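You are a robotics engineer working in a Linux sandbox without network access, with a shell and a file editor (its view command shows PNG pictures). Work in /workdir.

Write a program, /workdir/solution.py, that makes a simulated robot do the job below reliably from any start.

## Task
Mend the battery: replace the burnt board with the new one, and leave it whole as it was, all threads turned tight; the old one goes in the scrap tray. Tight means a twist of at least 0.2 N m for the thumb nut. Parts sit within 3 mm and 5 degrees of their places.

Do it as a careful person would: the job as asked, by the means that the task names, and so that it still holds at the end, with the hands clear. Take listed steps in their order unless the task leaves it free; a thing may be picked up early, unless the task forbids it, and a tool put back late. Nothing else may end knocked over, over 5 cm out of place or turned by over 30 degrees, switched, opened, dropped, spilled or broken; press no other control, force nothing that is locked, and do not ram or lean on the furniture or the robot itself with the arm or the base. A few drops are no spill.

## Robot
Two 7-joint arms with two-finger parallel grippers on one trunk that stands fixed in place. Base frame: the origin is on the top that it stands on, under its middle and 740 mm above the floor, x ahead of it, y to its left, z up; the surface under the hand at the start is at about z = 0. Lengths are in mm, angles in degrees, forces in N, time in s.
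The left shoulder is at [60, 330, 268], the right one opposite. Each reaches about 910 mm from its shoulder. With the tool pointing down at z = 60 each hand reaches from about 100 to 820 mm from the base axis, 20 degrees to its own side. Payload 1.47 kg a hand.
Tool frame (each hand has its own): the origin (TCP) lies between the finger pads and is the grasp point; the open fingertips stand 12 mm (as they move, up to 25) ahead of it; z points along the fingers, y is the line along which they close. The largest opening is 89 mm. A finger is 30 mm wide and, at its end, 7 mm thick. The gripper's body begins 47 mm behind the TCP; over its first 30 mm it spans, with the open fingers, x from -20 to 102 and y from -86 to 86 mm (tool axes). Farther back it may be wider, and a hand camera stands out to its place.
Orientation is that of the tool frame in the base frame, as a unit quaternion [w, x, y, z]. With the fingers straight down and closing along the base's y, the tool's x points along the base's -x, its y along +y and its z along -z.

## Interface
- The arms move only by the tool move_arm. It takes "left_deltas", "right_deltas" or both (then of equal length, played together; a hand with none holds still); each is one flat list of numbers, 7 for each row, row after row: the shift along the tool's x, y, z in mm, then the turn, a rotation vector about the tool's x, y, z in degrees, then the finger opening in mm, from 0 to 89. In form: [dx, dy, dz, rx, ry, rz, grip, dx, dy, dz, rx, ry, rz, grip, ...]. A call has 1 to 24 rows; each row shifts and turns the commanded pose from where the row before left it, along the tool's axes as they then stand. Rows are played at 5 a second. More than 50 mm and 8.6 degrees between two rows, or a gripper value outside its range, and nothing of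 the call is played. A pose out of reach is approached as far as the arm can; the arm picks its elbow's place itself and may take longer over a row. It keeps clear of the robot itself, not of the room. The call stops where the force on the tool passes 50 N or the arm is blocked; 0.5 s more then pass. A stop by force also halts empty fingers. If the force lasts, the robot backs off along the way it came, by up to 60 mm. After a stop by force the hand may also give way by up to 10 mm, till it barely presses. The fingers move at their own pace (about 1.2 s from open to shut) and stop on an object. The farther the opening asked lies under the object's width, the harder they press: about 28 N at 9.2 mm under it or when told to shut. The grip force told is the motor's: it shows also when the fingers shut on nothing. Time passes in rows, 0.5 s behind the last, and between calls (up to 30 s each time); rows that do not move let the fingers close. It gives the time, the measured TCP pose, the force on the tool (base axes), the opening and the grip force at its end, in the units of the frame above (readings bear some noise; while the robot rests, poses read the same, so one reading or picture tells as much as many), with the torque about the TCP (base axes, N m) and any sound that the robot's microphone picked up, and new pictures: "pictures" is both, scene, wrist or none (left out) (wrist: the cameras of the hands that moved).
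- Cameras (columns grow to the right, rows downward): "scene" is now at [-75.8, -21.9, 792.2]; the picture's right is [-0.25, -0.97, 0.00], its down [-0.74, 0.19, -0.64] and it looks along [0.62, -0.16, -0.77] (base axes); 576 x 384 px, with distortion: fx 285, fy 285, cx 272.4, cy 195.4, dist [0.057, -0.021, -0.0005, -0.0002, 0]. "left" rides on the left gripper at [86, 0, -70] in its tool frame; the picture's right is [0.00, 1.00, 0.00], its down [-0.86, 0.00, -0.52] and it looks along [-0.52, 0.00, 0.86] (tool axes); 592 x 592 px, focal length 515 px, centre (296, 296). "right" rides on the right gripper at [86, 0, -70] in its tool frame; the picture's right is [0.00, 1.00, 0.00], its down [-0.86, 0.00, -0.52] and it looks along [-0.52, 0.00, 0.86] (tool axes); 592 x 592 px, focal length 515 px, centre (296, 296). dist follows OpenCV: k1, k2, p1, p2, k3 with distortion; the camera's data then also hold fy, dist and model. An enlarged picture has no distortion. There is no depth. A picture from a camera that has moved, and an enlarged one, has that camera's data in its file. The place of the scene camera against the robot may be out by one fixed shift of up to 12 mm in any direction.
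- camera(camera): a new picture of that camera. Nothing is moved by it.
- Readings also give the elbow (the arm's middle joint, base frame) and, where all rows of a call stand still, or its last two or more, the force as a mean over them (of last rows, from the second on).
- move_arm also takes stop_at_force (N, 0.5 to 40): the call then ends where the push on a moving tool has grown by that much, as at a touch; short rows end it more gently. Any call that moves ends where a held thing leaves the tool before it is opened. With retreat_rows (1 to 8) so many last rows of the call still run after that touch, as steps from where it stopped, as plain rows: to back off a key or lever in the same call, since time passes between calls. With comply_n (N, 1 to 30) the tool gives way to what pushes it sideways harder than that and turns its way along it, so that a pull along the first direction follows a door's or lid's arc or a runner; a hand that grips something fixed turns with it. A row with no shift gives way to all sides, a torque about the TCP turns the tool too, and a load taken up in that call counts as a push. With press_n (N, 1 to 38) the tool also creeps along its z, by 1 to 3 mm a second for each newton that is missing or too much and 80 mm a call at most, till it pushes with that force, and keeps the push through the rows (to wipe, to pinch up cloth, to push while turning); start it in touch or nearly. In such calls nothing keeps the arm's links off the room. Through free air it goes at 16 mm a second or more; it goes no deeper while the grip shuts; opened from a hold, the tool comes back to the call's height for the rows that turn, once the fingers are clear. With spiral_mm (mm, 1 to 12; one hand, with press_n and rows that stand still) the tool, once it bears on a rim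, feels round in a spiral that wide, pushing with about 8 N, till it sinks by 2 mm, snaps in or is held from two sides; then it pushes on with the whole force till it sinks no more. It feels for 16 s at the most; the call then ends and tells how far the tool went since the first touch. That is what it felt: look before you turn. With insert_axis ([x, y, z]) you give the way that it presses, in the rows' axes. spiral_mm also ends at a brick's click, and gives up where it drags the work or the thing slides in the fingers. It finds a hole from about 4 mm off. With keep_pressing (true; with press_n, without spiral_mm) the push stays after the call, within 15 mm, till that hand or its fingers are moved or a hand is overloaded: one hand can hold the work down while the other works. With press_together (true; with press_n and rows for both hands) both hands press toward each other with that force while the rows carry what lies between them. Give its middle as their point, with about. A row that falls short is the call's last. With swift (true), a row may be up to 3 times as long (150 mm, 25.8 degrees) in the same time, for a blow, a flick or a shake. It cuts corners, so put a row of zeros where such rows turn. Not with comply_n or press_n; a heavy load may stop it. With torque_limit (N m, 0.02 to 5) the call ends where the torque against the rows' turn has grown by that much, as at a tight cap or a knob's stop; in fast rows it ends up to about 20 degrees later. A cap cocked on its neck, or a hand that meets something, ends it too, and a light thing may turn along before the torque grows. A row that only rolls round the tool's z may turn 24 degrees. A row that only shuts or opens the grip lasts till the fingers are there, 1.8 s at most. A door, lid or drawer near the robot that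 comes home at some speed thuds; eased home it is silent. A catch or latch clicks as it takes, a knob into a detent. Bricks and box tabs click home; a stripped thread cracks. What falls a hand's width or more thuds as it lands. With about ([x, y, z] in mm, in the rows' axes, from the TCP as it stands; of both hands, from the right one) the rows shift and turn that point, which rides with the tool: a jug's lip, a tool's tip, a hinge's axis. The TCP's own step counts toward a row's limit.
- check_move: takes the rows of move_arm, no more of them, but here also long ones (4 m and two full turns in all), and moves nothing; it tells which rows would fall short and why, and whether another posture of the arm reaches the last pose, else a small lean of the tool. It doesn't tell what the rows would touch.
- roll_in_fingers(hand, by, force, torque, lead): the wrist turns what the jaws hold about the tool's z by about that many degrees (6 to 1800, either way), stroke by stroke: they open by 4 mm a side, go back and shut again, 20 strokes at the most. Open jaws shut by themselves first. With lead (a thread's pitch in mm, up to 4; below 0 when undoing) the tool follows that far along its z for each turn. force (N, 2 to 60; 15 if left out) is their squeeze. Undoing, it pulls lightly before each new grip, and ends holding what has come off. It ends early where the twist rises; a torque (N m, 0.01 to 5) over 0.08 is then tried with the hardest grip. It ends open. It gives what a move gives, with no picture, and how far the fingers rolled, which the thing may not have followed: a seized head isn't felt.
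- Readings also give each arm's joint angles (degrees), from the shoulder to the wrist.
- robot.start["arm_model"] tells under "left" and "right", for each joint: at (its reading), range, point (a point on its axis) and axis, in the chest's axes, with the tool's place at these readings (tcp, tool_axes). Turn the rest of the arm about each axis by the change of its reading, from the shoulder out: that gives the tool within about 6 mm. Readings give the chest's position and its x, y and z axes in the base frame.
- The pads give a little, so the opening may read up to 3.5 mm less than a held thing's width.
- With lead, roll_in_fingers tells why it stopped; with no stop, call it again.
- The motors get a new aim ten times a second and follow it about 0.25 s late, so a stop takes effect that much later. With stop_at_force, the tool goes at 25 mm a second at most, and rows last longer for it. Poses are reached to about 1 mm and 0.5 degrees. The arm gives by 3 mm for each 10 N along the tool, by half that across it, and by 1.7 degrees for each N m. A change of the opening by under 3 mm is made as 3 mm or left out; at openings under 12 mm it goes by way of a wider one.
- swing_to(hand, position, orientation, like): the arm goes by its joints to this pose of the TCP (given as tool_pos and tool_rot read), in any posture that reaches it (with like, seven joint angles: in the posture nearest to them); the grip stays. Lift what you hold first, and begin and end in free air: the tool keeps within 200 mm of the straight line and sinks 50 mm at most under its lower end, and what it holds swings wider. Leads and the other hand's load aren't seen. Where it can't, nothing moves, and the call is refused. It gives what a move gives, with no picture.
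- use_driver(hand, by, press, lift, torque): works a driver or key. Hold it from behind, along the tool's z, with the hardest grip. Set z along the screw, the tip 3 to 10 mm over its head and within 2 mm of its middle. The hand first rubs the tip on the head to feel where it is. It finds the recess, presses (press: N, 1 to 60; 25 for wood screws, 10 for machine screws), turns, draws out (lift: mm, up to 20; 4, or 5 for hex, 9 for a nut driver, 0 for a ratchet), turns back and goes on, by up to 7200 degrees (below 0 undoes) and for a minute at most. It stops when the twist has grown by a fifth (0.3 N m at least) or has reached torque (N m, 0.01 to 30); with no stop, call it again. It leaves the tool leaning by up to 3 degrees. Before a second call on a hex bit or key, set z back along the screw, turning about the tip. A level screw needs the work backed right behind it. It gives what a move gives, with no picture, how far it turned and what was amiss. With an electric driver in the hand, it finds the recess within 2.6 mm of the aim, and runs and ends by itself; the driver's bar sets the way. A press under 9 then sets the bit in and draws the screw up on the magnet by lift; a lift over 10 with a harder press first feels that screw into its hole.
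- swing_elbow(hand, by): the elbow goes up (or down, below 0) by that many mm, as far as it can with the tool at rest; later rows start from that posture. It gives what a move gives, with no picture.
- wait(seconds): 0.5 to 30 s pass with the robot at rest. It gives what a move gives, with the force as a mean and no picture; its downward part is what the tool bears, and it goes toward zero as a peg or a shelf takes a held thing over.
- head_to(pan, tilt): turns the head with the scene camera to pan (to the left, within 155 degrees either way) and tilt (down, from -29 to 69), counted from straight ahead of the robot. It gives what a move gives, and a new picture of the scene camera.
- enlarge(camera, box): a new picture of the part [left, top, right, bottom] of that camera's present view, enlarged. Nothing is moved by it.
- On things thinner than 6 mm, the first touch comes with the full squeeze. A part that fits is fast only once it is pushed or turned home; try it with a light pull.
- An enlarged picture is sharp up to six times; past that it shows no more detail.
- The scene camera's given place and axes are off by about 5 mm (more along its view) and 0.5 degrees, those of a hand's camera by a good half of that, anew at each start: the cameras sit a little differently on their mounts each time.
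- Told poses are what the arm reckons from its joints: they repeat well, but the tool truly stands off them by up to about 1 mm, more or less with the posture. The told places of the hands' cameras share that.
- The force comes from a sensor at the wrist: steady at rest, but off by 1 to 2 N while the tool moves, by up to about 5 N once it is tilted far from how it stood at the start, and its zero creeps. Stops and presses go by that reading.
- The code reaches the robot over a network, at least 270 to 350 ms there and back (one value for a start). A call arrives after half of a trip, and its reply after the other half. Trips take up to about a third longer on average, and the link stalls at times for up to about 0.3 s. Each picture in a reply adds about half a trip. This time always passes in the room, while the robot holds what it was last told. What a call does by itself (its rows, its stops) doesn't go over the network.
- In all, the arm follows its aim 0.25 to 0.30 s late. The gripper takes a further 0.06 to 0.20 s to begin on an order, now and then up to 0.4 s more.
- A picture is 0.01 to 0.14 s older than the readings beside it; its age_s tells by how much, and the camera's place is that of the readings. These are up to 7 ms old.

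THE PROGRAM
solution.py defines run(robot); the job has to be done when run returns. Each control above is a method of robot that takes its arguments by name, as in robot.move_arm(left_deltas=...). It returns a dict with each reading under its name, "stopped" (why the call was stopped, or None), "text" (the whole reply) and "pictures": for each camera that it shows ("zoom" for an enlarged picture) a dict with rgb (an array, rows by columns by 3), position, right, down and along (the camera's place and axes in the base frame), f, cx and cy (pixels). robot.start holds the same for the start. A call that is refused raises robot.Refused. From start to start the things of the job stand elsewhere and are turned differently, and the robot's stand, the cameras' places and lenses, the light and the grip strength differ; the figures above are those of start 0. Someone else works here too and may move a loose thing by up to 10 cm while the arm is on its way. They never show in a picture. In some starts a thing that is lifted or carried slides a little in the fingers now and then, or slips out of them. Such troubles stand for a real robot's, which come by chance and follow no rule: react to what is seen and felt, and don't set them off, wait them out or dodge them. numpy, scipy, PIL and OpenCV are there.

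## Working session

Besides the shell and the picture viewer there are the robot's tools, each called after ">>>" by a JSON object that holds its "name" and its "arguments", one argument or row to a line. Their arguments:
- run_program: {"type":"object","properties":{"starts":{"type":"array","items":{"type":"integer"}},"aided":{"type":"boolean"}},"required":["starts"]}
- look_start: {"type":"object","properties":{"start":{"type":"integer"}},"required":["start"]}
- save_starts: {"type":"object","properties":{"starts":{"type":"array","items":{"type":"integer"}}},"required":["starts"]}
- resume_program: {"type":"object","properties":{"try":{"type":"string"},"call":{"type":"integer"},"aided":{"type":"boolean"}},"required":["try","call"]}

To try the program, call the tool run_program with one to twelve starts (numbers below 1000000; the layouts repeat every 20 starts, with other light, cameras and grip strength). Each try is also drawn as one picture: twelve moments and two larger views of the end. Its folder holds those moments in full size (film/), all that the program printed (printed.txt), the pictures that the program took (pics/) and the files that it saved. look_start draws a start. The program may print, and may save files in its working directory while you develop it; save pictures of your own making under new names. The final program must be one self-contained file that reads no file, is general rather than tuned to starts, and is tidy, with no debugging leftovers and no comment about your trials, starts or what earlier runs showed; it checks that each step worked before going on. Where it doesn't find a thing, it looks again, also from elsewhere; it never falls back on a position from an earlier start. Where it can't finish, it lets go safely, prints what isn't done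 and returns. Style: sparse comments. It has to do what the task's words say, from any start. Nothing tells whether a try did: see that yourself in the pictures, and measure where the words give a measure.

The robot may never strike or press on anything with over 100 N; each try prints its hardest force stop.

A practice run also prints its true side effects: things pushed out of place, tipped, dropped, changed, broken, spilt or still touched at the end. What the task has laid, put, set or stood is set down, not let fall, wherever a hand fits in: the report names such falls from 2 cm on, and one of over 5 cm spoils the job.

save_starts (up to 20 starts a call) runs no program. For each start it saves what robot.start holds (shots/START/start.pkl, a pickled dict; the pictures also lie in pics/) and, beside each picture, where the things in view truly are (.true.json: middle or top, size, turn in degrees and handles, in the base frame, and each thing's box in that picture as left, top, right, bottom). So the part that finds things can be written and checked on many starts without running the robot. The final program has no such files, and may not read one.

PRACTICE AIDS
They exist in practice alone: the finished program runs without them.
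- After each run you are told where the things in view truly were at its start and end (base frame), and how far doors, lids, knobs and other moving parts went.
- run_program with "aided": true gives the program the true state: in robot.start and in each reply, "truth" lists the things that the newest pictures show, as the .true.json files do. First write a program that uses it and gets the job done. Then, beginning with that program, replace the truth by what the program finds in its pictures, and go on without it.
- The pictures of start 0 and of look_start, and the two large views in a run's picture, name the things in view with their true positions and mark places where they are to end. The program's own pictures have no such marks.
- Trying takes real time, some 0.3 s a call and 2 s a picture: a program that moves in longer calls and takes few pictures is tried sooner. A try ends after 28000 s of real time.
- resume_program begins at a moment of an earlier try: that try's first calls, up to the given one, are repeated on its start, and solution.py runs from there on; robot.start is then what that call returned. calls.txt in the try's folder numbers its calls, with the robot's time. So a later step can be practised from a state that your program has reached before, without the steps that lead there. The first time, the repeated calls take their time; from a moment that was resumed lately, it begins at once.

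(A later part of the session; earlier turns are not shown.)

```bash
cd /workdir && cat dev/e_bench.py
```

```text
# ---------------------------------------------------------------- the bench and what is on it

class Grip(namedtuple("Grip", "cost pose width opening tipped", defaults=[None])):
    """A tool pose in a thing's frame. To turn a fallen thing over, it is set down in the pose `tipped`."""

    @property
    def release(self):
        return self if self.tipped is None else self._replace(pose=self.tipped, tipped=None)


def nut_grip(cost, T, release_lean=None):
    return Grip(cost, T, 25.2, 36.0, None if release_lean is None else grip_pose(0, 1.0, release_lean))


NUT_GRIPS = [nut_grip(0, grip_pose(turn, 2.5)) for turn in range(0, 360, 30)]
HATCH_GRIPS = [Grip(0, grip_pose(turn, 6), 11.9, 28.0) for turn in (0, 180)]
SPARE_HATCH_GRIPS = [Grip(cost + lean / 15, grip_pose(turn + half, height, lean), width, width + 10)
                     for turn, height, width, cost in ((0, 6, 11.9, 0), (0, 12, 11.9, 1), (90, 6, 49.8, 1))
                     for half in (0, 180) for lean in (0, 20, 40)]
BOARD_GRIPS = [Grip(max(lean / 15, -lean / 8) + cost, grip_pose(turn, 4, lean), width, width + 7)
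               for turn, width, cost in ((0, 18.0, 0), (180, 18.0, 0), (90, 29.0, 2), (270, 29.0, 2))
               for lean in (0, -15, 15, -25, 25, 35, 45, 57)]


@cache
def hand(opening):
    """Points on the gripper's linkage, its camera and the wrist, in the tool's frame."""
    sides = np.array((-1, 1))
    return np.vstack([lattice((-20, 20), sides * (20 + opening / 2), [-25]),
                      lattice((-20, 20), sides * (36 + 0.44 * opening), [-36]),
                      lattice((-20, 20), sides * (53 + 0.37 * opening), (-47, -77)),
                      lattice((50, 75, 102), (-35, 0, 35), (-47, -80, -110))]
                     + [circle(0, 0, 48, z, 8)[0] for z in range(-77, -300, -40)])


def laden_hand(load, grip):
    fingers = lattice((-FINGER_HALF, FINGER_HALF), (-60, -30, 0, 30, 60), [TIP])
    return np.vstack([hand(WIDE), fingers] + ([apply(inv(grip.pose), load.hull)] if load else []))


CELL = 10.0
GROUND = lattice(np.arange(-300, 1200, CELL), np.arange(-900, 900, CELL), [0]).reshape(150, 180, 3)


def on_ground(values, points):
    cells = (points - GROUND[0, 0])[..., :2] / CELL
    return ndimage.map_coordinates(np.float32(values), np.moveaxis(cells, -1, 0), order=1)


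# A lie is one way in which a thing can rest. Its grips take a thing to its place, or, if it has fallen
# over, tip it a step toward the first lie. The spare grips only fetch it out of a tight corner.
Lie = namedtuple("Lie", "shape grips held_shape spare_grips", defaults=[(), None, ()])
SLANTS = ((0, 0), (0, -8), (0, 8), (10, 0), (10, -8), (10, 8), (20, 0), (20, -6), (40, 0))  # lean, shift
SPARE_NUT_GRIPS = [nut_grip(lean / 15 + abs(shift) / 4, grip_pose(turn, 2.2, lean, shift))
                   for turn in range(0, 360, 30) for lean, shift in SLANTS]
NUT_LIES = (
    Lie(NUT, NUT_GRIPS, HELD_NUT, SPARE_NUT_GRIPS),
    Lie(UPTURNED_NUT, [nut_grip(0, grip_pose(turn, 1.8, 57, -2.4), -25) for turn in range(0, 360, 30)],
        spare_grips=SPARE_NUT_GRIPS),
    Lie(STANDING_NUT, [nut_grip(0, grip_pose(0, 2, 35), -20), nut_grip(0.5, grip_pose(180, 4, 0, 5), 50),
                       nut_grip(1, grip_pose(180, 2.5, -20, 3), 30)],
        spare_grips=[Grip(abs(lean) / 20 + abs(shift) / 4, pose(2 * X) @ grip_pose(turn, 3, lean, shift),
                          width, width + 11)
                     for turn, width in ((0, 25.2), (180, 25.2), (90, 14.5), (270, 14.5))
                     for lean, shift in SLANTS + ((-20, 0),)]),
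)


def on_its_back(shape, length, width, height, tip):
    """The lie of an upturned plate. It is taken by the edges near one end, and tipped over the other."""
    grips = [grip_pose(turn, 3, 57, 19 - length / 2) for turn in (0, 180)]
    tipped = pose(-length / 2 * X, tip * Y) @ pose((-length / 2, 0, -height)) @ grips[0]
    return Lie(shape, [Grip(0, T, width, width + 10, tipped) for T in grips],
               spare_grips=[Grip(abs(lean) / 20, grip_pose(turn, 3, lean), width, width + 10)
                            for turn in (0, 180) for lean in (0, -20, 20, 40)])


class Thing:
    """Something on the bench. Its bulk is made up of blocks, each given as x, length, width and height."""

    def __init__(self, name, size, *lies, blocks=None):
        self.name, self.lies, self.lie = name, lies, lies[0]
        self.half = np.array(size) / 2
        self.blocks = np.array(blocks or [(0, *size)])
        self.hull = lattice(np.linspace(-1, 1, 5), (-1, 0, 1), (0, 2)) * self.half
        self.pose = None
        self.fitters = []  # the arms that may handle it in the pack
        self.failures = []  # tool poses at which it wasn't got

    @property
    def shape(self):
        return self.lie.shape

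    @property
    def fallen(self):
        return self.lie is not self.lies[0]

    def distance(self, points):
        halves = self.blocks[:, 1:] / 2
        excess = abs(apply(inv(self.pose), points)[..., None, :] - self.blocks[:, :1] * X - halves * Z) - halves
        return (norm(np.maximum(excess, 0)) + np.minimum(excess.max(-1), 0)).min(-1)

    def adopt(self, T, lie=None):
        """Take a measured pose; of the poses that look alike, the one nearest to the last."""
        self.lie = lie or self.lies[0]
        symmetry = self.shape.symmetry
        if not symmetry:
            T = T @ pose(turn=(0, 0, -yaw_of(T)))
        elif self.pose is not None:
            T = T @ pose(turn=(0, 0, round(wrap(yaw_of(self.pose) - yaw_of(T)) / symmetry) * symmetry))
        self.pose = T


LEAFLET_MARGINS = (10.0, 0.0)  # its place is known only roughly; the second is for want of any other way


class Leaflet(Thing):
    def __init__(self, *args):
        super().__init__(*args)
        self.margin = LEAFLET_MARGINS[0]
        self.hull[:, 1] = np.maximum(self.hull[:, 1], self.hull[:, 2] * LEAFLET_SLOPE - self.half[1])

    def distance(self, points):
        x, y, z = np.moveaxis(apply(inv(self.pose), points), -1, 0)
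        front = (z * LEAFLET_SLOPE - self.half[1] - y) / np.hypot(1, LEAFLET_SLOPE)
        return np.max([front, abs(x) - self.half[0], y - self.half[1], z - 2 * self.half[2]], axis=0) - self.margin


class Goal(namedtuple("Goal", "cost base local")):
    """A place for a thing, in the frame of its base; without a base it is on the bench."""

    @property
    def pose(self):
        return self.base.pose @ self.local if self.base else self.local


class Bench:
    def __init__(self, arms):
        self.arms = arms
        self.pack = Thing("pack", (262, 92, STUD_TOP), Lie(CLOSED_PACK), blocks=[
            (0, 262, 92, PACK_TOP), (BAY_X, 160, 24, STUD_TOP), (0, 280, 116, 26), (0, 316, 114, 8)])
        self.tray = Thing("scrap tray", (160, 110, 30), Lie(TRAY))
        self.leaflet = Leaflet("leaflet", (420, 193, 265), Lie(LEAFLET))
        self.hatch = Thing("hatch", (170, 76, 21), Lie(HATCH, HATCH_GRIPS, HATCH, SPARE_HATCH_GRIPS),
                           on_its_back(UPTURNED_HATCH, 170, 76, 19, 130), blocks=[(0, 170, 76, 4), (0, 54, 20, 21)])
        self.nuts = [Thing("thumb nut", (26, 26, 15), *NUT_LIES) for _ in STUDS_X]
        self.studs = dict(zip(self.nuts, STUDS_X))
        upturned = on_its_back(UPTURNED_BOARD, 96, 52, 15, 114)
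        self.old = Thing("burnt board", (96, 52, 16), Lie(BURNT_BOARD, BOARD_GRIPS, BOARD), upturned)
        self.new = Thing("new board", (96, 52, 16), Lie(NEW_BOARD, BOARD_GRIPS, BOARD), upturned)
        self.plates = [self.hatch, self.old, self.new]
        self.things = [self.pack, self.tray, self.leaflet] + self.plates + self.nuts
        self.free = np.zeros(GROUND.shape[:2], bool)
        self.extent = ~self.free
        self.back = np.inf
        self.headroom = 12.0  # kept when crossing over things; it grows with each bump

    def map(self, views):
        """Note the bare mat, its extent, and its back edge, where the bench's frame stands."""
        self.free |= evidence(views, "green", GROUND) > 0.8
        parts = ndimage.label(ndimage.binary_opening(self.free))[0]
        mat = np.isin(parts, parts[(self.pack.distance(GROUND) < 120) & (parts > 0)])
        outline = cv2.convexHull(np.int32(np.argwhere(mat.T)))
        self.extent = ndimage.binary_dilation(cv2.fillConvexPoly(np.uint8(mat), outline, 1), iterations=4)
        self.back = apply(inv(self.pack.pose), GROUND[mat])[:, 1].max()

    def could_hold(self, thing, points):
        return (on_ground(self.extent, points) > 0.5) & (self.to_robot(points) > thing.half[1] - 40)

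    def likely_yaws(self, thing):
        """The leaflet faces the front of the bench; other things may lie any way round."""
        return (yaw_of(self.pack.pose) - 50, yaw_of(self.pack.pose) + 50) if thing is self.leaflet else None

    def to_back(self, points):
        return self.back - apply(inv(self.pack.pose), points)[..., 1]

    def to_things(self, points, without=None):
        return np.min([t.distance(points) for t in self.things if t is not without and t.pose is not None], axis=0)

    def to_robot(self, points):
        posts = [np.zeros(2)] + [arm.shoulder[:2] for arm in self.arms]
        return np.min([norm(points[..., :2] - post) - 65 for post in posts], axis=0)

    def room(self, points, without=None):
        return min(points[..., 2].min(), self.to_things(points, without).min(), self.to_back(points).min())

    def over_pack(self, points):
        return (abs(apply(inv(self.pack.pose), points)[..., :2]) < (135, 50)).all(-1)

    def levels(self, thing):
        """Heights at which a thing may have come to rest."""
        if thing in self.nuts:
            return [0.0, PACK_TOP, HATCH_TOP, STUD_TOP]
        return [0.0, BOARD_SEAT, PACK_TOP, STUD_TOP] if thing in self.plates else [0.0]

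    def lies_at(self, thing, z):
        """Both sides of the hatch look alike; only its height over the mat shows that it is upturned."""
        return thing.lies[:1] if thing is self.hatch and z > 0 else thing.lies

    def has_level(self, thing, z, points):
        """Where a thing may rest at this height."""
        place = abs(apply(inv(self.pack.pose @ pose(BAY_X * X)), points)[..., :2])
        if z == BOARD_SEAT:
            return (place < (55, 32)).all(-1)
        if thing in self.nuts and z == STUD_TOP:
            return norm(place - (STUDS_X[1] - BAY_X, 0)) < 9
        if thing in self.nuts and z >= PACK_TOP:
            return self.over_pack(points) & ((place < self.hatch.half[:2]).all(-1) == (z == HATCH_TOP))
        return self.over_pack(points) == (z >= PACK_TOP)

    def level_under(self, thing):
        """Height of the surface that a thing lies on."""
        p = thing.pose[:3, 3]
        if thing is not self.tray and self.tray.distance(at_height(thing.pose, 15)[:3, 3]) < -5:
            return TRAY_FLOOR
        levels = [z for z in self.levels(thing) if self.has_level(thing, z, p)]
        return min(levels, key=lambda z: abs(z - p[2]), default=0)

    def on_stud(self, thing):
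        x, y, _ = apply(inv(self.pack.pose), thing.pose[:3, 3])
        return not thing.fallen and np.hypot(x - self.studs.get(thing, np.inf), y) < 4

    def in_tray(self, thing):
        points = apply(inv(self.tray.pose) @ thing.pose, thing.hull)
        return (abs(points) < (*self.tray.half[:2], TRAY_FLOOR + 2 * thing.half[2] + 4)).all()

    def lies_aside(self, thing):
        points = apply(thing.pose, thing.hull)
        return (not thing.fallen and points[:, 2].max() < 2 * thing.half[2] + 2
                and self.to_things(points, thing).min() > 20)

    def unmistakable(self, thing, view):
        """The view without the other things that show this one's colours."""
        if thing in self.nuts:
            view = view.without_label(apply(self.pack.pose, LABEL))
            boards = [board for board in (self.old, self.new) if not self.over_pack(board.pose[:3, 3])]
            others = self.nuts + boards + [self.leaflet]
        else:
            others = {self.old: [self.new], self.new: [self.old], self.hatch: [self.leaflet]}.get(thing, [])
        for other in others:
            if other is not thing and other.pose is not None:
                view = view.behind(apply(other.pose, other.hull))
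        return view

    def spots(self, thing, count=400):
        """Bare places on the mat for a thing; the roomy ones near the pack cost least."""
        spare = np.min([self.to_things(GROUND + 5 * Z, thing), self.to_robot(GROUND) - 10,
                        CELL * ndimage.distance_transform_edt(self.free) + 5], axis=0)
        cells = GROUND[::2, ::2][spare[::2, ::2] > thing.half[1] + 15]
        found, wanted = [], 100 if thing.fallen else 50
        distances = norm(cells - self.pack.pose[:3, 3]) + thing.fallen * norm(cells - thing.pose[:3, 3])
        for yaw in yaw_of(self.pack.pose) + np.arange(0, 360, 30 if thing.shape.symmetry else 90):
            least = on_ground(spare, cells[:, None] + apply(flat(0, 0, 0, yaw), thing.hull)).min(1)
            costs = distances / 150 + np.maximum(0, wanted - least) / 25
            found += [(cost, p, yaw) for cost, p in zip(costs[least > 15], cells[least > 15])]
        return [Goal(cost, None, flat(*p, yaw)) for cost, p, yaw in sorted(found, key=by_cost)[:count]]

    def occupied(self, thing, T, view):
        points = apply(T, lattice(np.linspace(-1, 1, 9), np.linspace(-1, 1, 5), [0]) * (thing.half + 10))
        return (evidence([view], "green", points) < -0.5).sum() > 4

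    def block(self, T):
        self.free &= norm(GROUND - T[:3, 3]) > 30

    def strain(self, arm, T, thing=None, opening=AJAR):
        """How awkward a tool pose is for the arm; infinite where it is out of the question."""
        stretch, roll = arm.stretch(T), abs(arm.roll(T))
        if not REACH[0] < stretch < REACH[1] or roll > 168:
            return np.inf
        body, forearm = apply(T, hand(opening)), np.linspace(arm.wrist(T), arm.shoulder, 20)[:8]
        room = min(self.room(body, thing), self.to_things(forearm, thing).min() - 55)
        to_mast = norm(np.linspace(arm.shoulder, backed(T, WRIST_BACK)[:3, 3], 20)[:, :2]).min()
        if room < 3 or to_mast < 70:
            return np.inf
        return (max(0, 190 - stretch, stretch - 610) + max(0, roll - 130) + 2 * max(0, 25 - room)
                + max(0, 30 - self.to_robot(body).min()) + max(0, 130 - to_mast)) / 15

    def cramp(self, thing, grip):
        """How likely the open fingers are to land on something next to the thing."""
        T = thing.pose @ grip.pose
        faces = np.outer((-1, 1), np.add((0, 10), grip.opening / 2)).ravel()
        fingers = apply(T, lattice((-FINGER_HALF, FINGER_HALF), faces, (0, TIP)))
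        gap = min(other.distance(fingers).min() for other in self.things
                  if other is not thing and other.pose is not None and other.distance(thing.pose[:3, 3] + Z) > 0)
        return max(0, 5 - gap) + 6 * (gap < 0) + 4 * sum(sum(apart(T, failure)) < 20 for failure in thing.failures)

    def routes(self, arm, start, roll, goal, load=None, grip=None):
        """Ways from start to goal that keep the hand and its load off everything known, the lowest first."""
        body = laden_hand(load, grip)
        margin = min(20, *[self.room(apply(T, body), load) - 1 for T in (start, goal)])
        least = min(REACH[0], arm.stretch(start) - 5)
        low, high = sorted((start[2, 3], goal[2, 3]))
        for z in sorted({max(low, z) for z in (min(high, 150), 150, 210, 270, 350, high)}):
            above = [at_height(T, max(z, T[2, 3])) for T in (start, goal)]
            for bend in (0.5, 0, 1):
                stations = [above[0]] + arm.sweep(above[0], roll, above[1], bend) + [goal]
                poses = through(start, stations) or [goal]
                points = np.array([apply(T, body) for T in poses])
                crossing = np.array([apply(T, body) for T in through(above[0], stations[1:-1], 20) or [goal]])
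                if (all(least < arm.stretch(T) < REACH[1] for T in poses) and self.room(points, load) > margin
                        and self.room(crossing, load) > self.headroom
                        and (not load or self.to_robot(points[:, -len(load.hull):]).min() > 5)):
                    yield stations
```

```bash
cd /workdir && cat dev/f_handle.py
```

```text
# ---------------------------------------------------------------- handling

HOVER, LIFT = 70.0, 55.0
TRIES = 12
LEVEL, LOOSE, ASKEW = (6, 6, 0.3, 0.1, 0.1, 6), (6, 6, 4, 4, 4, 6), (10, 10, 10, 12, 12, 10)
ON_STUD = (0.5, 0.5, 4, 0.1, 0.1, 1)
IN_FINGERS = (4, 1, 3, 1, 5, 1)  # along and about the axes of the tool
CHANGE_COST, RELAY_COST = 1.0, 6.0
NUDGES = [np.zeros(3)] + [radius * np.array([np.cos(angle), np.sin(angle), 0]) for radius in (1.4, 2.7)
                          for angle in np.radians((0, 180, 60, 240, 120, 300))]
Way = namedtuple("Way", "cost arm grip goal goals")


def askew(thing, T, view):
    """Poses with one edge propped up that take about the same place in the view as the level pose T."""
    ray = view.camera[:3, 3] - T[:3, 3]
    for (axis, arm), angle in itertools.product(((X, thing.half[1]), (Y, thing.half[0])), (12, -12, 25, -25, 42, -42)):
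        rise = arm * abs(np.sin(np.radians(angle)))
        yield pose(ray * rise / ray[2]) @ T @ pose(turn=axis * angle)


class Handler:
    """Finds, takes, carries and sets down the loose things."""

    def __init__(self, robot):
        self.robot = robot
        self.arms = [Arm(robot, "left"), Arm(robot, "right")]
        self.bench = Bench(self.arms)
        self.workers, self.active, self.bumps = self.arms, None, 0
        self.pack_by_arm = {}  # each arm reckons the pack's place a little differently

    # ---- moving

    def travel(self, arm, goal, onward=()):
        """Go to a pose from which the arm can also follow the onward stations. Returns whether it went."""
        arm.lift_elbow()
        arm.unfold()
        routes = self.bench.routes(arm, arm.aim, arm.present_roll(), goal, arm.held, arm.grip)
        for stations in itertools.islice(routes, 0, 8, 2):
            if arm.can_follow(stations + list(onward)):
                try:
                    arm.follow(stations)
                except Bump as bump:
                    self.keep_higher(bump)
                    return self.travel(arm, goal, onward)
                return True
        return self.sidestep(arm) and self.travel(arm, goal, onward)

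    def keep_higher(self, bump):
        log("   BUMP")  # dbg
        self.bumps += 1
        self.bench.headroom = min(60, self.bench.headroom + 25)
        if self.bumps > 5:
            raise Trouble(bump)

    def step(self, arm, T, onward):
        """Go straight to a pose close by, if there is room and a way on from it. Returns whether it went."""
        body = apply(T, laden_hand(arm.held, arm.grip))
        free = (np.isfinite(self.bench.strain(arm, T, arm.held)) and self.bench.room(body, arm.held) > 3
                and arm.can_follow([T, onward]))
        if free:
            arm.follow([T])
        return free

    def sidestep(self, arm):
        """Get out from under a part of the robot that bars the way up. Returns whether it had to, and did."""
        rise = 160 - arm.aim[2, 3]
        if rise < 10 or arm.can_follow([raised(arm.aim, rise / 2), raised(arm.aim, rise)]):
            return False
        log("   SIDESTEP")  # dbg
        places = [pose(shift) @ arm.aim for shift in circle(0, 0, 40, 0, 8)[0]]
        places.sort(key=lambda T: -self.bench.to_robot(backed(T, WRIST_BACK)[:3, 3]))
        return any(self.step(arm, T, raised(T, rise)) for T in places)

    def use(self, arm):
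        """Take the other arm out of this one's way."""
        if arm is self.active:
            return
        for idle in self.workers:
            if idle is not arm:
                self.park(idle)
        self.active = arm
        self.bench.pack.pose = self.pack_by_arm.get(arm, self.bench.pack.pose)

    def park(self, arm):
        for bearing in (50, 30, 10, -15, -40):
            place = apply(flat(*arm.shoulder, arm.sign * bearing), (250, 0, 310))
            if self.travel(arm, arm.posed(place, np.clip(arm.present_roll(), -140, 140))):
                arm.lift_elbow()
                return
        raise Trouble(f"the {arm.side} arm can't be taken out of the way")

    def stand_clear(self, arm):
        """Lift the hand over all things and draw it in, unturned, to where it has room to roll."""
        top, out = at_height(arm.aim, max(arm.aim[2, 3], 370)), (arm.aim[:3, 3] - arm.shoulder) * (X + Y)
        stations = [top, pose(-unit(out) * max(0, norm(out) - 430)) @ top]
        if arm.can_follow(stations):
            arm.follow(stations)
        else:
            self.park(arm)

    # ---- looking

    def overview(self, point):
        x, y = point[:2]
        reply = self.robot.head_to(pan=float(np.degrees(np.arctan2(y, x + 90))),
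                                   tilt=float(min(68, np.degrees(np.arctan2(780, np.hypot(x + 90, y))))))
        return View(reply["pictures"]["scene"])

    def look_round(self, arm):
        """Pictures to all sides from high up."""
        self.stand_clear(arm)
        p, views = arm.aim[:3, 3], []
        for roll in np.array((135, 45, -45, -135)) * np.sign(arm.present_roll() or 1):
            stations = arm.sweep(arm.aim, arm.present_roll(), arm.posed(p, roll), 0)
            if arm.can_follow(stations):
                arm.follow(stations)
                views.append(self.past_load(arm, arm.look()))
        return views

    def past_load(self, arm, view):
        return view.behind(apply(arm.held.pose, arm.held.hull)) if arm.held else view

    def sightings(self, thing, view, radius, levels):
        """What may be the thing near its last place in a hand camera's view, as (quality, pose, lie)."""
        bench, found, places = self.bench, [], []
        view = bench.unmistakable(thing, view)
        clear = view.under(apply(bench.pack.pose, PACK_ROOF), apply(bench.pack.pose, BAY_MOUTH))

        def measure(lie, start, play, doubt):
            T, agree = fit(lie.shape, [clear], start, play, (16, 10, 6, 4, 3))
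            log("   sight", thing.name, [l is lie for l in thing.lies].index(True), show(start), show(T), "%.2f %.2f" % (agree, likeness(lie.shape, [view], T)))  # dbg
            doubt += 0.05 * (thing in bench.plates and lie is not thing.lies[0])
            if apply(T, thing.hull)[:, 2].min() > -3:
                found.append((agree - doubt - 1.5 * max(0, 0.55 - likeness(lie.shape, [view], T)), T, lie))

        for z in levels:
            rough, like = search(thing.lies[0].shape, [view], thing.pose[:2, 3], radius, z, max(2.5, radius / 60),
                                 partial(bench.has_level, thing, z))
            if like > 0.25 and bench.has_level(thing, z, rough[:3, 3]):
                places += [(rough, lie) for lie in bench.lies_at(thing, z)]
        for rough, lie in places:
            starts = [rough]
            if thing in bench.nuts:
                starts = [search(lie.shape, [view], rough[:2, 3], 14, rough[2, 3], 1.0, yaws=(yaw, yaw + 60))[0]
                          for yaw in range(0, max(lie.shape.symmetry, 1), 60)]
            elif lie is not thing.lies[0]:
                starts = [search(lie.shape, [view], rough[:2, 3], 30, rough[2, 3], 2.0)[0]]
            for start in starts:
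                measure(lie, start, LEVEL, 0)
                measure(lie, start, LOOSE, 0.15)
        if thing in bench.nuts:
            measure(thing.lies[0], bench.pack.pose @ pose((bench.studs[thing], 0, HATCH_TOP + 2)), ON_STUD, -0.1)
        if thing is bench.tray:  # unless its ends show, it is where it was
            measure(thing.lie, thing.pose, LEVEL, -0.02)
        if thing in bench.plates:
            if tilt_of(thing.pose) > 4:
                measure(thing.lie, thing.pose, LOOSE, 0)
            if not any(quality > 0.84 for quality, _, _ in found):
                for rough, lie in places:
                    for start in askew(thing, rough, view):
                        measure(lie, start, ASKEW, 0.1)
        return found

    def accept(self, thing, sightings, least=0.55):
        quality, T, lie = max(sightings, key=itemgetter(0), default=(0, None, None))
        log("   seen", thing.name, "%.2f" % quality, T is not None and show(T), [l is lie for l in thing.lies + (lie,)].index(True))  # dbg
        if quality > least:
            thing.adopt(T, lie)
        return quality > least

    def sight(self, thing, view):
        """Measure a thing that is about where it was. Returns whether it was seen."""
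        return self.accept(thing, self.sightings(thing, view, 45, [self.bench.level_under(thing)]))

    def spot(self, thing, views, least=0.55):
        """Place a thing roughly, anywhere on the bench. Returns whether it was seen."""
        views, pack = [self.bench.unmistakable(thing, view) for view in views], self.bench.pack
        if thing in self.bench.nuts:  # the pack has yellow marks
            views = [view.behind(apply(pack.pose, pack.hull)) for view in views]
        shape, step = thing.lies[0].shape, min(8.0, max(4.0, thing.half[1] / 6))
        within, yaws = partial(self.bench.could_hold, thing), self.bench.likely_yaws(thing)
        T, like = max((search(shape, some, (420, 0), 640, 0.0, step, within, yaws)
                       for some in [views] + [[view] for view in views[:-1] if shape.rims]), key=itemgetter(1))
        log("   spot", thing.name, "%.2f" % like, show(T))  # dbg
        if like > least:
            thing.adopt(T)
        return like > least

    def seek(self, thing):
        """Look for a thing from above its last place. Returns whether it was seen."""
        arm, found, levels = self.active, [], self.bench.levels(thing)
        for z, turn in ((240, 0), (240, 120), (240, -120), (380, 0), (380, 120)):
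            roll = np.clip(wrap(arm.present_roll() + turn), -140, 140)
            if self.travel(arm, arm.posed([*thing.pose[:2, 3], z], roll)) or not turn:
                found += self.sightings(thing, self.past_load(arm, arm.look()), 220, levels)
                if self.accept(thing, found, 0.75):
                    return True
        return self.accept(thing, found)

    def find(self, thing):
        """Look for a thing that has been moved or has fallen: from above, then from everywhere."""
        arm = self.active
        arm.follow([raised(arm.aim, 40)])
        if not arm.held:
            arm.opening = WIDE
        if self.seek(thing):
            return
        views = [self.overview(thing.pose[:3, 3])]
        if not (self.spot(thing, views, 0.45) and self.seek(thing)):
            views = [view for worker in self.workers for view in self.look_round(worker)] + views
            if not self.spot(thing, views, 0.45):
                raise Missing(thing)
            self.seek(thing)

    def check_pack(self, view, shape=PACK):
        T, agree = fit(shape, [view], self.bench.pack.pose, (0.7, 0.7, 0.2, 0.05, 0.05, 0.3), (7, 4, 3))
        log("   pack", show(T), "%.2f" % agree)  # dbg
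        if agree > 0.6:
            self.adopt_pack(view.arm, T)

    def adopt_pack(self, arm, T):
        self.bench.pack.pose = self.pack_by_arm[arm] = flat(*T[:2, 3], 0, yaw_of(T))

    def check_grip(self, arm, view):
        """Measure how the held thing sits in the fingers."""
        thing, view = arm.held, copy.copy(view)
        if thing.fallen:
            return
        view.gap = max(view.gap, 2 * thing.half[1] + 10) if not thing.shape.symmetry else view.gap
        frame = flat(0, 0, 0, yaw_of(arm.grip.pose))
        shape, found = thing.lie.held_shape, []
        shape = Shape(0, [], moved(shape.rims, inv(frame)), [apply(inv(frame), bump) for bump in shape.bumps])
        for slide in ((0, 0, 0), (4, 0, 0), (-4, 0, 0), (0, 0, -4), (0, -8, 0), (0, 8, 0)):
            start = arm.tool @ pose((slide[0], 0, -slide[2])) @ inv(arm.grip.pose) @ frame @ pose(turn=(0, slide[1], 0))
            found.append(fit(shape, [view], start, IN_FINGERS, (16, 10, 6, 4, 3)))
            if found[-1][1] > 0.82:
                break
        T, agree = max(found, key=lambda f: f[1])
        log("   in hand", thing.name, (inv(frame) @ arm.grip.pose @ inv(arm.tool) @ T)[:3, 3], turn_of(inv(frame) @ arm.grip.pose @ inv(arm.tool) @ T), "%.2f" % agree, len(found), show(T @ inv(frame)))  # dbg
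        if agree > 0.5:
            thing.pose = T @ inv(frame)
            arm.grip = arm.grip._replace(pose=inv(thing.pose) @ arm.tool)

    # ---- planning

    def effort(self, arm, thing, grip, place):
        T = place @ grip.pose
        strain = self.bench.strain(arm, T, thing, grip.opening)
        return strain if np.isinf(strain) else max(strain, self.bench.strain(arm, backed(T, HOVER), thing))

    def ranked(self, arm, thing, grip, goals, keep):
        """The goals that are easiest with this grip, as (cost, goal)."""
        best = []
        for goal in sorted(goals, key=by_cost):
            if len(best) == keep and goal.cost >= best[-1][0]:
                break
            cost = goal.cost + self.effort(arm, thing, grip, goal.pose)
            if np.isfinite(cost):
                best = sorted(best + [(cost, goal)], key=by_cost)[:keep]
        return best

    def change_cost(self, arm):
        return 0.0 if arm is self.active else CHANGE_COST

    def holds(self, thing, grips, in_pack):
        return [(grip.cost + self.change_cost(arm), arm, grip)
                for arm in (thing.fitters if in_pack else self.workers) for grip in grips]

    def ways(self, thing, grips, goals):
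        pack, ways = self.bench.pack, []
        in_pack = pack.distance(thing.pose[:3, 3]) < 0 or any(goal.base is pack for goal in goals)
        for cost, arm, grip in self.holds(thing, grips, in_pack):
            cost += self.effort(arm, thing, grip, thing.pose)
            if np.isfinite(cost):
                cost += self.bench.cramp(thing, grip)
                ways += [Way(cost + more, arm, grip, goal, goals)
                         for more, goal in self.ranked(arm, thing, grip.release, goals, 2)]
        return sorted(ways, key=by_cost)

    def handy(self, thing, spot):
        """Whether the thing, once upright at this spot, is easy to take again."""
        return any(self.effort(arm, thing, grip, spot.pose) < 1
                   for arm in self.workers for grip in thing.lies[0].grips[::3])

    def stopovers(self, thing, grips, goals):
        """Spots on the mat from which one of these grips brings the thing to one of the goals."""
        holds = self.holds(thing, grips, any(goal.base is self.bench.pack for goal in goals))
        ends = sorted(((cost + more, arm, grip) for cost, arm, grip in holds
                       for more, _ in self.ranked(arm, thing, grip.release, goals, 1)), key=by_cost)[:4]
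        spots = [spot._replace(cost=spot.cost + RELAY_COST + min(
            (cost + self.effort(arm, thing, grip, spot.pose) for cost, arm, grip in ends), default=np.inf))
            for spot in self.bench.spots(thing)]
        return sorted((spot for spot in spots if np.isfinite(spot.cost)), key=by_cost)[:150]

    def choices(self, thing, goals):
        """The ways to try in turn: the easy direct ones, then the others and those with a stopover."""
        grips = thing.lie.grips
        if thing.fallen:
            goals = [spot for spot in self.bench.spots(thing, 800) if self.handy(thing, spot)]
        ways = self.ways(thing, grips, goals)
        easy = [way for way in ways if way.cost < RELAY_COST + 2]
        yield easy
        relays = self.ways(thing, thing.lie.spare_grips or grips, self.stopovers(thing, grips, goals))
        yield sorted(ways[len(easy):] + relays, key=by_cost)

    def approach(self, thing, goals):
        """Choose a way that the arm can follow to its end, and go above the thing."""
        for margin in LEAFLET_MARGINS:
            self.bench.leaflet.margin = margin
            for ways in self.choices(thing, goals):
                for arm in dict.fromkeys(way.arm for way in ways):
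                    for way in [way for way in ways if way.arm is arm][:20]:
                        if self.start_on(thing, way):
                            return way
        raise Trouble(f"no hand can bring the {thing.name} to its place")

    def course(self, thing, way):
        """The stations from the grasp to the goal, or None."""
        arm, first, last = way.arm, thing.pose @ way.grip.pose, way.goal.pose @ way.grip.release.pose
        lifted = raised(first, LIFT)
        carried = next(self.bench.routes(arm, lifted, arm.roll(first), backed(last, HOVER), thing, way.grip), None)
        log("   way", thing.name, arm.side, "%.1f" % way.cost, "grip %.0f/%.0f" % (yaw_of(way.grip.pose), tilt_of(way.grip.pose) * np.sign(way.grip.pose[2, 0])), show(way.goal.pose), "rolls %.0f %.0f stretch %.0f %.0f" % (arm.roll(first), arm.roll(last), arm.stretch(first), arm.stretch(last)), "z", carried and int(carried[1][2, 3]))  # dbg
        return carried and [first, lifted, *carried, last]

    def start_on(self, thing, way):
        course = self.course(thing, way)
        if not course:
            return False
        self.use(way.arm)
        way.arm.opening = AJAR
        return self.travel(way.arm, backed(course[0], HOVER), course)

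    # ---- taking and setting down

    def take(self, thing, goals):
        for _ in range(TRIES):
            way = self.approach(thing, goals)
            arm, grip, expected, lie = way.arm, way.grip, thing.pose, thing.lie
            seen = self.sight(thing, arm.look())
            shift, turn = apart(expected, thing.pose)
            course = seen and thing.lie is lie and self.course(thing, way)
            if not course or not arm.can_follow(course):
                thing.failures.append(expected @ grip.pose)
            elif shift < 15 and turn < 8:
                break
            if not seen:
                raise Missing(thing)
        else:
            raise Missing(thing)
        T = thing.pose @ grip.pose
        arm.opening = grip.opening
        arm.settle(backed(T, 36))
        T = backed(arm.aim, -36)
        blocked = arm.feel(T, 4, 8)
        if not blocked:
            arm.fingers(max(0, grip.width - 12))
        if blocked or abs(arm.gap - grip.width) > 2.5:
            arm.fingers(grip.opening)
            arm.follow([backed(arm.aim, HOVER)])
            thing.failures.append(T)
            raise Missing(thing)
        arm.held, arm.grip = thing, grip
        if arm.feel(raised(T, 20), 4, 12):
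            arm.feel(T)
            self.let_go(arm)
            thing.failures.append(T)
            raise Missing(thing)
        arm.follow([raised(T, LIFT)])
        arm.grip = grip.release
        return way

    def let_go(self, arm):
        arm.held = None
        arm.fingers(arm.grip.opening)
        arm.follow([backed(arm.aim, HOVER)])

    def bring_over(self, arm, goals):
        """Carry the held thing above the easiest goal, and measure both there."""
        thing, bench = arm.held, self.bench
        for _ in range(TRIES):
            for _, goal in self.ranked(arm, thing, arm.grip, goals, 12):
                T = goal.pose @ arm.grip.pose
                if self.travel(arm, backed(T, HOVER), [T]):
                    break
            else:
                return None
            if goal.base is bench.tray:  # a step back brings the tray's near end into the picture
                self.step(arm, arm.aim @ pose(35 * X), raised(T, 30))
            view, expected = arm.look(), goal.pose
            self.check_grip(arm, view)
            view = self.past_load(arm, view)
            if goal.base is bench.pack:
                self.check_pack(view, OPEN_PACK if thing is bench.new else PACK)
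            elif goal.base and not self.sight(goal.base, view):
                self.find(goal.base)
                continue
            elif not goal.base and bench.occupied(thing, goal.pose, view):
                log("   OCCUPIED", show(goal.pose))  # dbg
                goals = [other for other in goals if apart(other.pose, goal.pose)[0] > 50]
                continue
            if apart(expected, goal.pose)[0] < 10:
                return goal
        return None

    def put(self, arm, goals):
        """Set the held thing down at a goal. Returns whether it is seen to lie there."""
        thing, goal = arm.held, self.bring_over(arm, goals)
        if goal is None:
            return False
        exact = goal.base is self.bench.pack
        for shift in NUDGES[:1] + NUDGES[:7 if exact else 1]:
            T = goal.pose @ pose(shift) @ arm.grip.pose
            gap = 30 if goal.base else 15
            arm.settle(raised(T, gap))
            arm.feel(raised(arm.aim, -gap - 3))
            height = thing.pose[2, 3] - goal.pose[2, 3]
            log("   put", thing.name, shift, "height %.2f" % height)  # dbg
            if height < (2.0 if exact else 10.0):
                break
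            arm.follow([raised(T, 30)])
            self.check_grip(arm, arm.look())
        else:
            arm.follow([raised(arm.aim, 40)])
            self.bench.block(goal.pose)
            return False
        self.let_go(arm)
        if thing.fallen:
            self.find(thing)
            return False
        arm.fingers(AJAR)
        view = arm.look()
        if not self.sight(thing, view):
            self.find(thing)
        if exact:
            self.check_pack(view, OPEN_PACK if thing is self.bench.new else PACK)
            shift, turn = apart(goal.pose, thing.pose)
            return shift < 2.2 and turn < 2.5
        if goal.base and not self.sight(goal.base, view):
            self.find(goal.base)
        return not goal.base or self.bench.in_tray(thing)

    def carry(self, thing, goals=None, setter=None):
        """Bring a thing to one of the goals, or else aside, whatever happens to it on the way.

        A nut that lands on its stud is left there, as the thread may hold it.
        """
        for _ in range(TRIES):
            arm = next((arm for arm in self.arms if arm.held is thing), None)
            if not arm and (self.bench.on_stud(thing) or not goals and self.bench.lies_aside(thing)):
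                return
            try:
                targets = final = goals or self.bench.spots(thing)
                if not arm:
                    way = self.take(thing, final)
                    arm, targets = way.arm, way.goals
                if targets is not final:
                    self.put(arm, targets)
                elif (setter or self.put)(arm, targets):
                    return
                if arm.held and goals:
                    self.put(arm, self.bench.spots(thing))
            except Missing as missing:
                log("   MISSING", missing.thing.name)  # dbg
                self.find(missing.thing)
            except Bump as bump:
                self.keep_higher(bump)
        raise Trouble(f"the {thing.name} doesn't stay in the fingers or doesn't go to its place")
```

```bash
cd /workdir && cat dev/g_job.py
```

```text
# ---------------------------------------------------------------- the job

NUT_GRIP_Z = HATCH_TOP + 2.5 + TIP
NUT_WIDTH, NUT_OPEN, NUT_SHUT = NUT_GRIPS[0].width, NUT_GRIPS[0].opening, 13.0
THREAD_START = 78.0  # height of a nut that has sunk onto its stud
PITCH = 1.0
FEWEST_TURNS = 4.5  # a nut that stops sooner is jammed
FREE, TIGHT, AMPLE = 0.12, 0.22, 0.28  # twists in N m
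DO_UP, UNDO = 1, -1
STROKES = ((-120, 10), (-150, 10), (-90, 10), (-95, 8), (-150, 8), (-45, 8), (-70, 6), (-145, 6), (0, 6))  # roll, rows
TRAY_ROOM = (69, 44)
ELBOW_ROOM = 250.0  # an arm that stands nearer to the bench's frame is only tucked away


class Job(Handler):
    def __init__(self, robot):
        super().__init__(robot)
        self.seat = flat(BAY_X, 0, BOARD_SEAT, 0)
        self.lid = flat(BAY_X, 0, PACK_TOP, 0)
        self.rolls = None  # the wrist's stroke at the stud in hand
        self.slack = 0.0  # the upward force that is read in free air above that stud

    def steps(self):
        bench = self.bench
        nuts = bench.studs.items()
        return [
            ("find the things", self.survey),
            ("measure the pack", self.measure_pack),
            *[("take off a thumb nut", partial(self.remove_nut, *nut)) for nut in nuts],
            ("take off the hatch", partial(self.carry, bench.hatch)),
            ("put the burnt board in the scrap tray", partial(self.carry, bench.old, self.scrap_goals())),
            ("fit the new board", partial(self.carry, bench.new, [Goal(0, bench.pack, self.seat)])),
            ("fit the hatch", partial(self.carry, bench.hatch, [Goal(0, bench.pack, self.lid)])),
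            *[("screw a thumb nut on tight", partial(self.fit_nut, *nut)) for nut in nuts],
            ("check the closed pack", self.inspect),
        ]

    def scrap_goals(self):
        goals = []
        for x, y, yaw in itertools.product((0, -15, 15), (0, -10, 10), range(0, 360, 10)):
            place = flat(x, y, TRAY_FLOOR, yaw)
            spare = (TRAY_ROOM - abs(apply(place, self.bench.old.hull)[:, :2])).min()
            if spare >= 0:
                goals.append(Goal((18 - spare) / 10, self.bench.tray, place))
        return goals

    def survey(self):
        bench, start = self.bench, self.robot.start["pictures"]
        views = [View(start[arm.side], arm) for arm in self.arms] + [View(start["scene"]), self.overview((380, 0))]
        self.search_bench([bench.pack], views)
        self.workers = [arm for arm in self.arms if bench.to_back(arm.shoulder) > ELBOW_ROOM] or self.arms
        log("   back", bench.back, [arm.side for arm in self.workers])  # dbg
        for arm in self.arms:
            if arm not in self.workers:
                arm.tuck()
                views.append(self.overview((450, 100 * arm.sign)))
            elif bench.to_back(arm.tool[:3, 3]) < 150:
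                self.stand_clear(arm)
                views.append(self.overview((380, 100 * arm.sign)))
        self.search_bench([bench.leaflet, bench.tray, bench.new], views)
        self.lay_out_pack()

    def search_bench(self, things, views):
        """Place the things roughly, and add views from elsewhere as long as one is missing."""
        for arm, least in ((None, 0.65), (self.workers[0], 0.6), (self.workers[-1], 0.4)):
            if arm:
                views += self.look_round(arm) + [self.overview((380, 150 * arm.sign))]
            things = [thing for thing in things if not self.spot(thing, views, least)]
            if self.bench.pack.pose is not None:
                self.bench.map(views)
            if not things:
                return
        raise Missing(things[0])

    def lay_out_pack(self):
        bench = self.bench
        bench.hatch.pose, bench.old.pose = bench.pack.pose @ self.lid, bench.pack.pose @ self.seat
        for nut, x in bench.studs.items():
            nut.pose = bench.pack.pose @ flat(x, 0, HATCH_TOP, 0)

    def measure_pack(self):
        """Measure the pack with each arm. What its rough place was out by also corrects its neighbours."""
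        bench, rough = self.bench, self.bench.pack.pose[:3, 3]
        arms = sorted(self.workers, key=lambda arm: -sum(self.stud_strain(arm, x) for x in STUDS_X))
        fitters = [arm for arm in arms if self.calibrate(arm)]
        if not fitters:
            raise Trouble("the pack can't be measured")
        for thing in bench.things:
            thing.fitters = fitters
        for thing in (bench.tray, bench.leaflet):
            thing.pose = pose(bench.pack.pose[:3, 3] - rough) @ thing.pose

    def calibrate(self, arm):
        """Find the pack's pose and the hand camera's true mounting from views all round."""
        pack, views = self.bench.pack, []
        self.use(arm)
        arm.opening = WIDE
        side = np.sign(arm.present_roll() or 1)
        for x, z, roll in ((10, 240, 110), (-50, 180, 105), (110, 180, 35), (-30, 180, -35), (90, 180, -105),
                           (30, 220, -70), (30, 220, 0), (30, 220, 70)):
            if len(views) < 5 and self.travel(arm, arm.posed(apply(pack.pose, (x, 0, z)), roll * side)):
                views.append(arm.look())
        if len(views) < 4:
            return False
        T, _ = search(CLOSED_PACK, views[:1], pack.pose[:2, 3], 60, 0.0, 2.5)
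        T, _ = fit(CLOSED_PACK, views[:1], T, (8, 8, 4, 1, 1, 3), (16, 10, 6))
        T, agree = fit(CLOSED_PACK, views, flat(*T[:2, 3], 0, yaw_of(T)), (8, 8, 0.3, 0.05, 0.05, 3),
                       (30, 20, 12, 7, 4, 3), (4, 4, 4, 0.7, 0.7, 0.7))
        log("   calibrated", arm.side, show(T), "%.2f" % agree, arm.mount[:3, 3], turn_of(arm.mount))  # dbg
        if agree < 0.6:
            arm.mount = np.eye(4)
            return False
        self.adopt_pack(arm, T)
        self.lay_out_pack()
        self.bench.map(views)
        return True

    # ---- thumb nuts

    def over_stud(self, arm, x, z, roll):
        return arm.posed(apply(self.bench.pack.pose, (x, 0, z)), roll)

    def wound(self, arm, x, z, roll):
        """Rows over a stud from the wrist's present roll to this one."""
        return [self.over_stud(arm, x, z, r) for r in np.linspace(arm.present_roll(), roll, len(self.rolls))]

    def stud_strain(self, arm, x):
        return min(20, self.bench.strain(arm, self.over_stud(arm, x, NUT_GRIP_Z, 0)))

    def choose_stroke(self, arm, x, way):
        """Go above a stud, to the start of the widest stroke that the wrist can make. Returns whether it has one."""
        for low, rows in STROKES:
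            rolls = low + ROLL_STEP * np.arange(rows + 1)
            stroke = [self.over_stud(arm, x, NUT_GRIP_Z, roll) for roll in rolls[::way]]
            above = [raised(T, HOVER + THREAD_START - HATCH_TOP) for T in stroke]
            if (min(self.bench.room(apply(T, hand(AJAR)), arm.held) for T in stroke) > 15
                    and self.travel(arm, above[0], stroke) and arm.can_follow(above)):
                self.rolls = rolls
                return True
        return False

    def straddle(self, nut, x, z):
        """Bring the open fingers of the arm that suits it down round a nut on its stud."""
        for arm in sorted(nut.fitters, key=lambda arm: self.stud_strain(arm, x) + self.change_cost(arm)):
            self.use(arm)
            arm.opening = AJAR
            if self.choose_stroke(arm, x, UNDO):
                break
        else:
            raise Trouble("there is no room to turn a thumb nut")
        nut.fitters = [arm]
        self.check_pack(arm.look(), PACK._replace(rims=PACK.rims + moved(NUT.rims, pose((x, 0, nut.pose[2, 3])))))
        arm.opening = NUT_OPEN
        arm.follow([self.over_stud(arm, x, z + 22, self.rolls[-1])])
        self.slack = arm.force[2]
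        if arm.feel(raised(arm.aim, -22), 4, 8):
            raise Missing(nut)
        return arm

    def check_nut(self, arm, nut):
        if abs(arm.gap - NUT_WIDTH) > 2.5:
            arm.fingers(NUT_OPEN)
            raise Missing(nut)

    def stays(self, arm):
        """Whether the nut in the fingers withstands a light pull. If not, it ends lifted off its stud."""
        return self.slack - arm.force[2] > 2.5 or arm.feel(raised(arm.aim, 8), 2, 5)

    def inch(self, arm, nut, x, first, last):
        """Turn a nut in small steps with the hardest grip, and give the twist after each."""
        arm.fingers(NUT_OPEN)
        arm.follow(self.wound(arm, x, NUT_GRIP_Z, first))
        zero, way = arm.twist, np.sign(last - first)
        arm.fingers(0.0)
        self.check_nut(arm, nut)
        if way == UNDO:  # a nut that has dropped onto its stud catches there until it is pulled
            arm.feel(raised(arm.aim, 6), 2, 5)
        for roll in np.arange(first, last, 4 * way)[1:]:
            arm.play([self.over_stud(arm, x, NUT_GRIP_Z, roll)])
            yield way * (arm.twist - zero)

    def loosen(self, arm, nut, x):
        """Work a nut back until it runs free for longer than the fingers take to slip from rib to rib."""
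        for _ in range(24):
            twists = []
            for twist in self.inch(arm, nut, x, self.rolls[-1], self.rolls[0]):
                twists.append(twist)
                if len(twists) > 8 and max(twists[-8:]) < FREE:
                    log("   loose", np.array(twists))  # dbg
                    return
        raise Trouble("a thumb nut doesn't come loose")

    def unscrew(self, nut, x):
        """Turn a nut back stroke by stroke, until a light pull lifts it off."""
        arm = self.straddle(nut, x, NUT_GRIP_Z)
        lead, z = PITCH * np.ptp(self.rolls) / 360, NUT_GRIP_Z + np.clip(nut.pose[2, 3] - HATCH_TOP, 0, 6)
        self.loosen(arm, nut, x)
        for _ in range(int(9 * PITCH / lead)):
            back = self.wound(arm, x, z, self.rolls[-1])
            stroke = [self.over_stud(arm, x, z, roll) for roll in self.rolls[::UNDO]]
            openings = [arm.opening] + [NUT_OPEN] * len(back) + [NUT_SHUT] * (len(stroke) + 1)
            if arm.play(back[:1] + back + stroke + [raised(stroke[-1], 2.6)], openings):
                break
            self.check_nut(arm, nut)
            z = min(z + lead, NUT_GRIP_Z + 6.5)
            if not self.stays(arm):
                arm.held, arm.grip = nut, NUT_GRIPS[0]
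                arm.follow([raised(arm.aim, 40)])
                return
        arm.fingers(NUT_OPEN)
        raise Missing(nut)

    def remove_nut(self, nut, x):
        for _ in range(5):
            try:
                self.unscrew(nut, x)
            except Missing:
                self.find(nut)
            self.carry(nut)
            if not self.bench.on_stud(nut):
                return
        raise Trouble("a thumb nut can't be taken off")

    def fit_nut(self, nut, x):
        goals = [Goal(0, self.bench.pack, flat(x, 0, THREAD_START, yaw)) for yaw in range(0, 360, 30)]
        for _ in range(5):
            self.carry(nut, goals, partial(self.start_thread, x))
            try:
                arm = self.active if self.active.held else self.straddle(nut, x, NUT_GRIP_Z + 5)
                seated = self.screw_down(arm, nut, x)
                if seated:
                    self.tighten(arm, nut, x)
                arm.fingers(NUT_OPEN)
                arm.follow([raised(arm.aim, HOVER)])
                nut.pose = self.bench.pack.pose @ flat(x, 0, HATCH_TOP if seated else THREAD_START, 0)
                if seated:
                    return
                self.unscrew(nut, x)
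            except Missing:
                self.find(nut)
        raise Trouble("a thumb nut doesn't go down its thread")

    def start_thread(self, x, arm, _):
        """Set the held nut on its stud and turn it until the thread holds it."""
        nut, pack = arm.held, self.bench.pack
        if not self.choose_stroke(arm, x, DO_UP):
            return False
        yaw = yaw_of(arm.aim) - yaw_of(arm.grip.pose) - yaw_of(pack.pose)
        goal = self.bring_over(arm, [Goal(0, pack, flat(x, 0, THREAD_START, yaw))])
        if goal is None:
            return False
        for count, shift in enumerate(NUDGES[:1] + NUDGES):
            place = goal.pose @ pose(apply(flat(0, 0, 0, yaw_of(arm.grip.pose)), shift))
            arm.follow([raised(place @ arm.grip.pose, 9)])
            if count < 2 or count % 3 == 0:
                self.check_grip(arm, arm.look())
            arm.settle(raised(place @ arm.grip.pose, 7))
            self.slack = arm.force[2]
            arm.feel(raised(arm.aim, -9), 1.0)
            log("   nut", shift, "height %.2f" % nut.pose[2, 3])  # dbg
            if nut.pose[2, 3] < STUD_TOP - 0.4 and self.first_turn(arm):
                return True
        arm.follow([raised(arm.aim, 50)])
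        return False

    def first_turn(self, arm):
        """One stroke from the start of the thread, undone if it jams. Returns whether the thread holds."""
        place = raised(arm.aim, -0.8) @ inv(arm.grip.pose)
        turns, first = np.arange(0, np.ptp(self.rolls), 8.2), arm.present_roll()
        helix = [place @ flat(0, 0, -PITCH * turn / 360, -turn) @ arm.grip.pose for turn in turns]
        if arm.play(helix, torque_limit=0.15):
            arm.play(helix[:np.searchsorted(turns, arm.present_roll() - first) + 1][::-1])
            helix = helix[:1]
        arm.play([raised(helix[-1], 3.4)] * 3)
        holds = self.stays(arm)
        arm.play(helix[-1:] if holds else [raised(T, 11) for T in helix[::-1]])
        return holds

    def screw_down(self, arm, nut, x):
        """Turn a nut from the start of its thread until it stops. Returns whether it went all the way."""
        rolls, turns, stops = self.rolls, 0, 0
        if arm.held:
            arm.held, turns = None, (arm.present_roll() - rolls[0]) / 360
            arm.fingers(NUT_OPEN)
            arm.follow([self.over_stud(arm, x, NUT_GRIP_Z + 4.5, arm.present_roll())])
        while turns < 10 and stops < (1 if turns > FEWEST_TURNS else 3):
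            z = NUT_GRIP_Z + max(0, 5.2 - PITCH * turns)
            back = self.wound(arm, x, z, rolls[0])
            arm.play(back + back[-1:], [NUT_OPEN] * len(back) + [NUT_SHUT])
            self.check_nut(arm, nut)
            stopped = arm.play([self.over_stud(arm, x, z, roll) for roll in rolls[1:]], torque_limit=0.15)
            stops = stops + 1 if stopped else 0
            turns += (arm.present_roll() - rolls[0]) / 360
        log("   turns %.2f" % turns)  # dbg
        return stops > 0 and turns > FEWEST_TURNS

    def tighten(self, arm, nut, x):
        """Turn on until the wrist feels the twist that is asked, with as much to spare as the grip gives."""
        twists = []
        for wanted in [AMPLE] * 3 + [TIGHT] * 5:
            first = np.clip(arm.present_roll() - 20, self.rolls[0], self.rolls[-1] - 60)
            twists += self.inch(arm, nut, x, first, first + 58)
            log("   twists", np.array(twists[-14:]))  # dbg
            if max(twists) >= wanted:
                return
        raise Trouble("a thumb nut doesn't get tight")

    def inspect(self):
        """Look the pack over, from other sides as well where glare hides a nut."""
        arm, bench, unseen = self.active, self.bench, self.bench.nuts
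        arm.opening = WIDE
        for roll in (np.clip(arm.present_roll(), -110, 110), -90, 90, 0):
            if self.travel(arm, arm.posed(apply(bench.pack.pose, (BAY_X, 0, 240)), roll)):
                view = arm.look()
                _, agree = fit(CLOSED_PACK, [view], bench.pack.pose, LEVEL)
                log("   closed", "%.2f" % agree)  # dbg
                unseen = [nut for nut in unseen if not (agree > 0.5 and self.sight(nut, view) and bench.on_stud(nut))]
                if not unseen:
                    return
        raise Trouble("the pack isn't seen to be whole")

    def withdraw(self):
        """Set down whatever is held and take the hands clear."""
        for arm in self.workers:
            with contextlib.suppress(Trouble, self.robot.Refused):
                if arm.held:
                    self.put(arm, self.bench.spots(arm.held))
            with contextlib.suppress(Trouble, self.robot.Refused):
                if arm.held:
                    arm.feel(at_height(arm.aim, 20), 3)
                    self.let_go(arm)
            with contextlib.suppress(Trouble, self.robot.Refused):
                if not arm.held and arm.aim[2, 3] < 250:
                    arm.fingers(min(arm.gap + 7, WIDE))
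                    arm.follow([at_height(arm.aim, 250)])


def run(robot):
    robot = Spy(robot)  # dbg
    job = Job(robot)
    steps = job.steps()
    for done, (name, step) in enumerate(steps):
        log("==", name)  # dbg
        try:
            step()
        except Exception as trouble:
            log(traceback.format_exc())  # dbg
            print(f"Stopped: {trouble}. Not done: " + "; ".join(name for name, _ in steps[done:]) + ".")
            break
    else:
        print("The new board is in, the pack is closed with both nuts tight, and the burnt board is in the tray.")
    job.withdraw()
```

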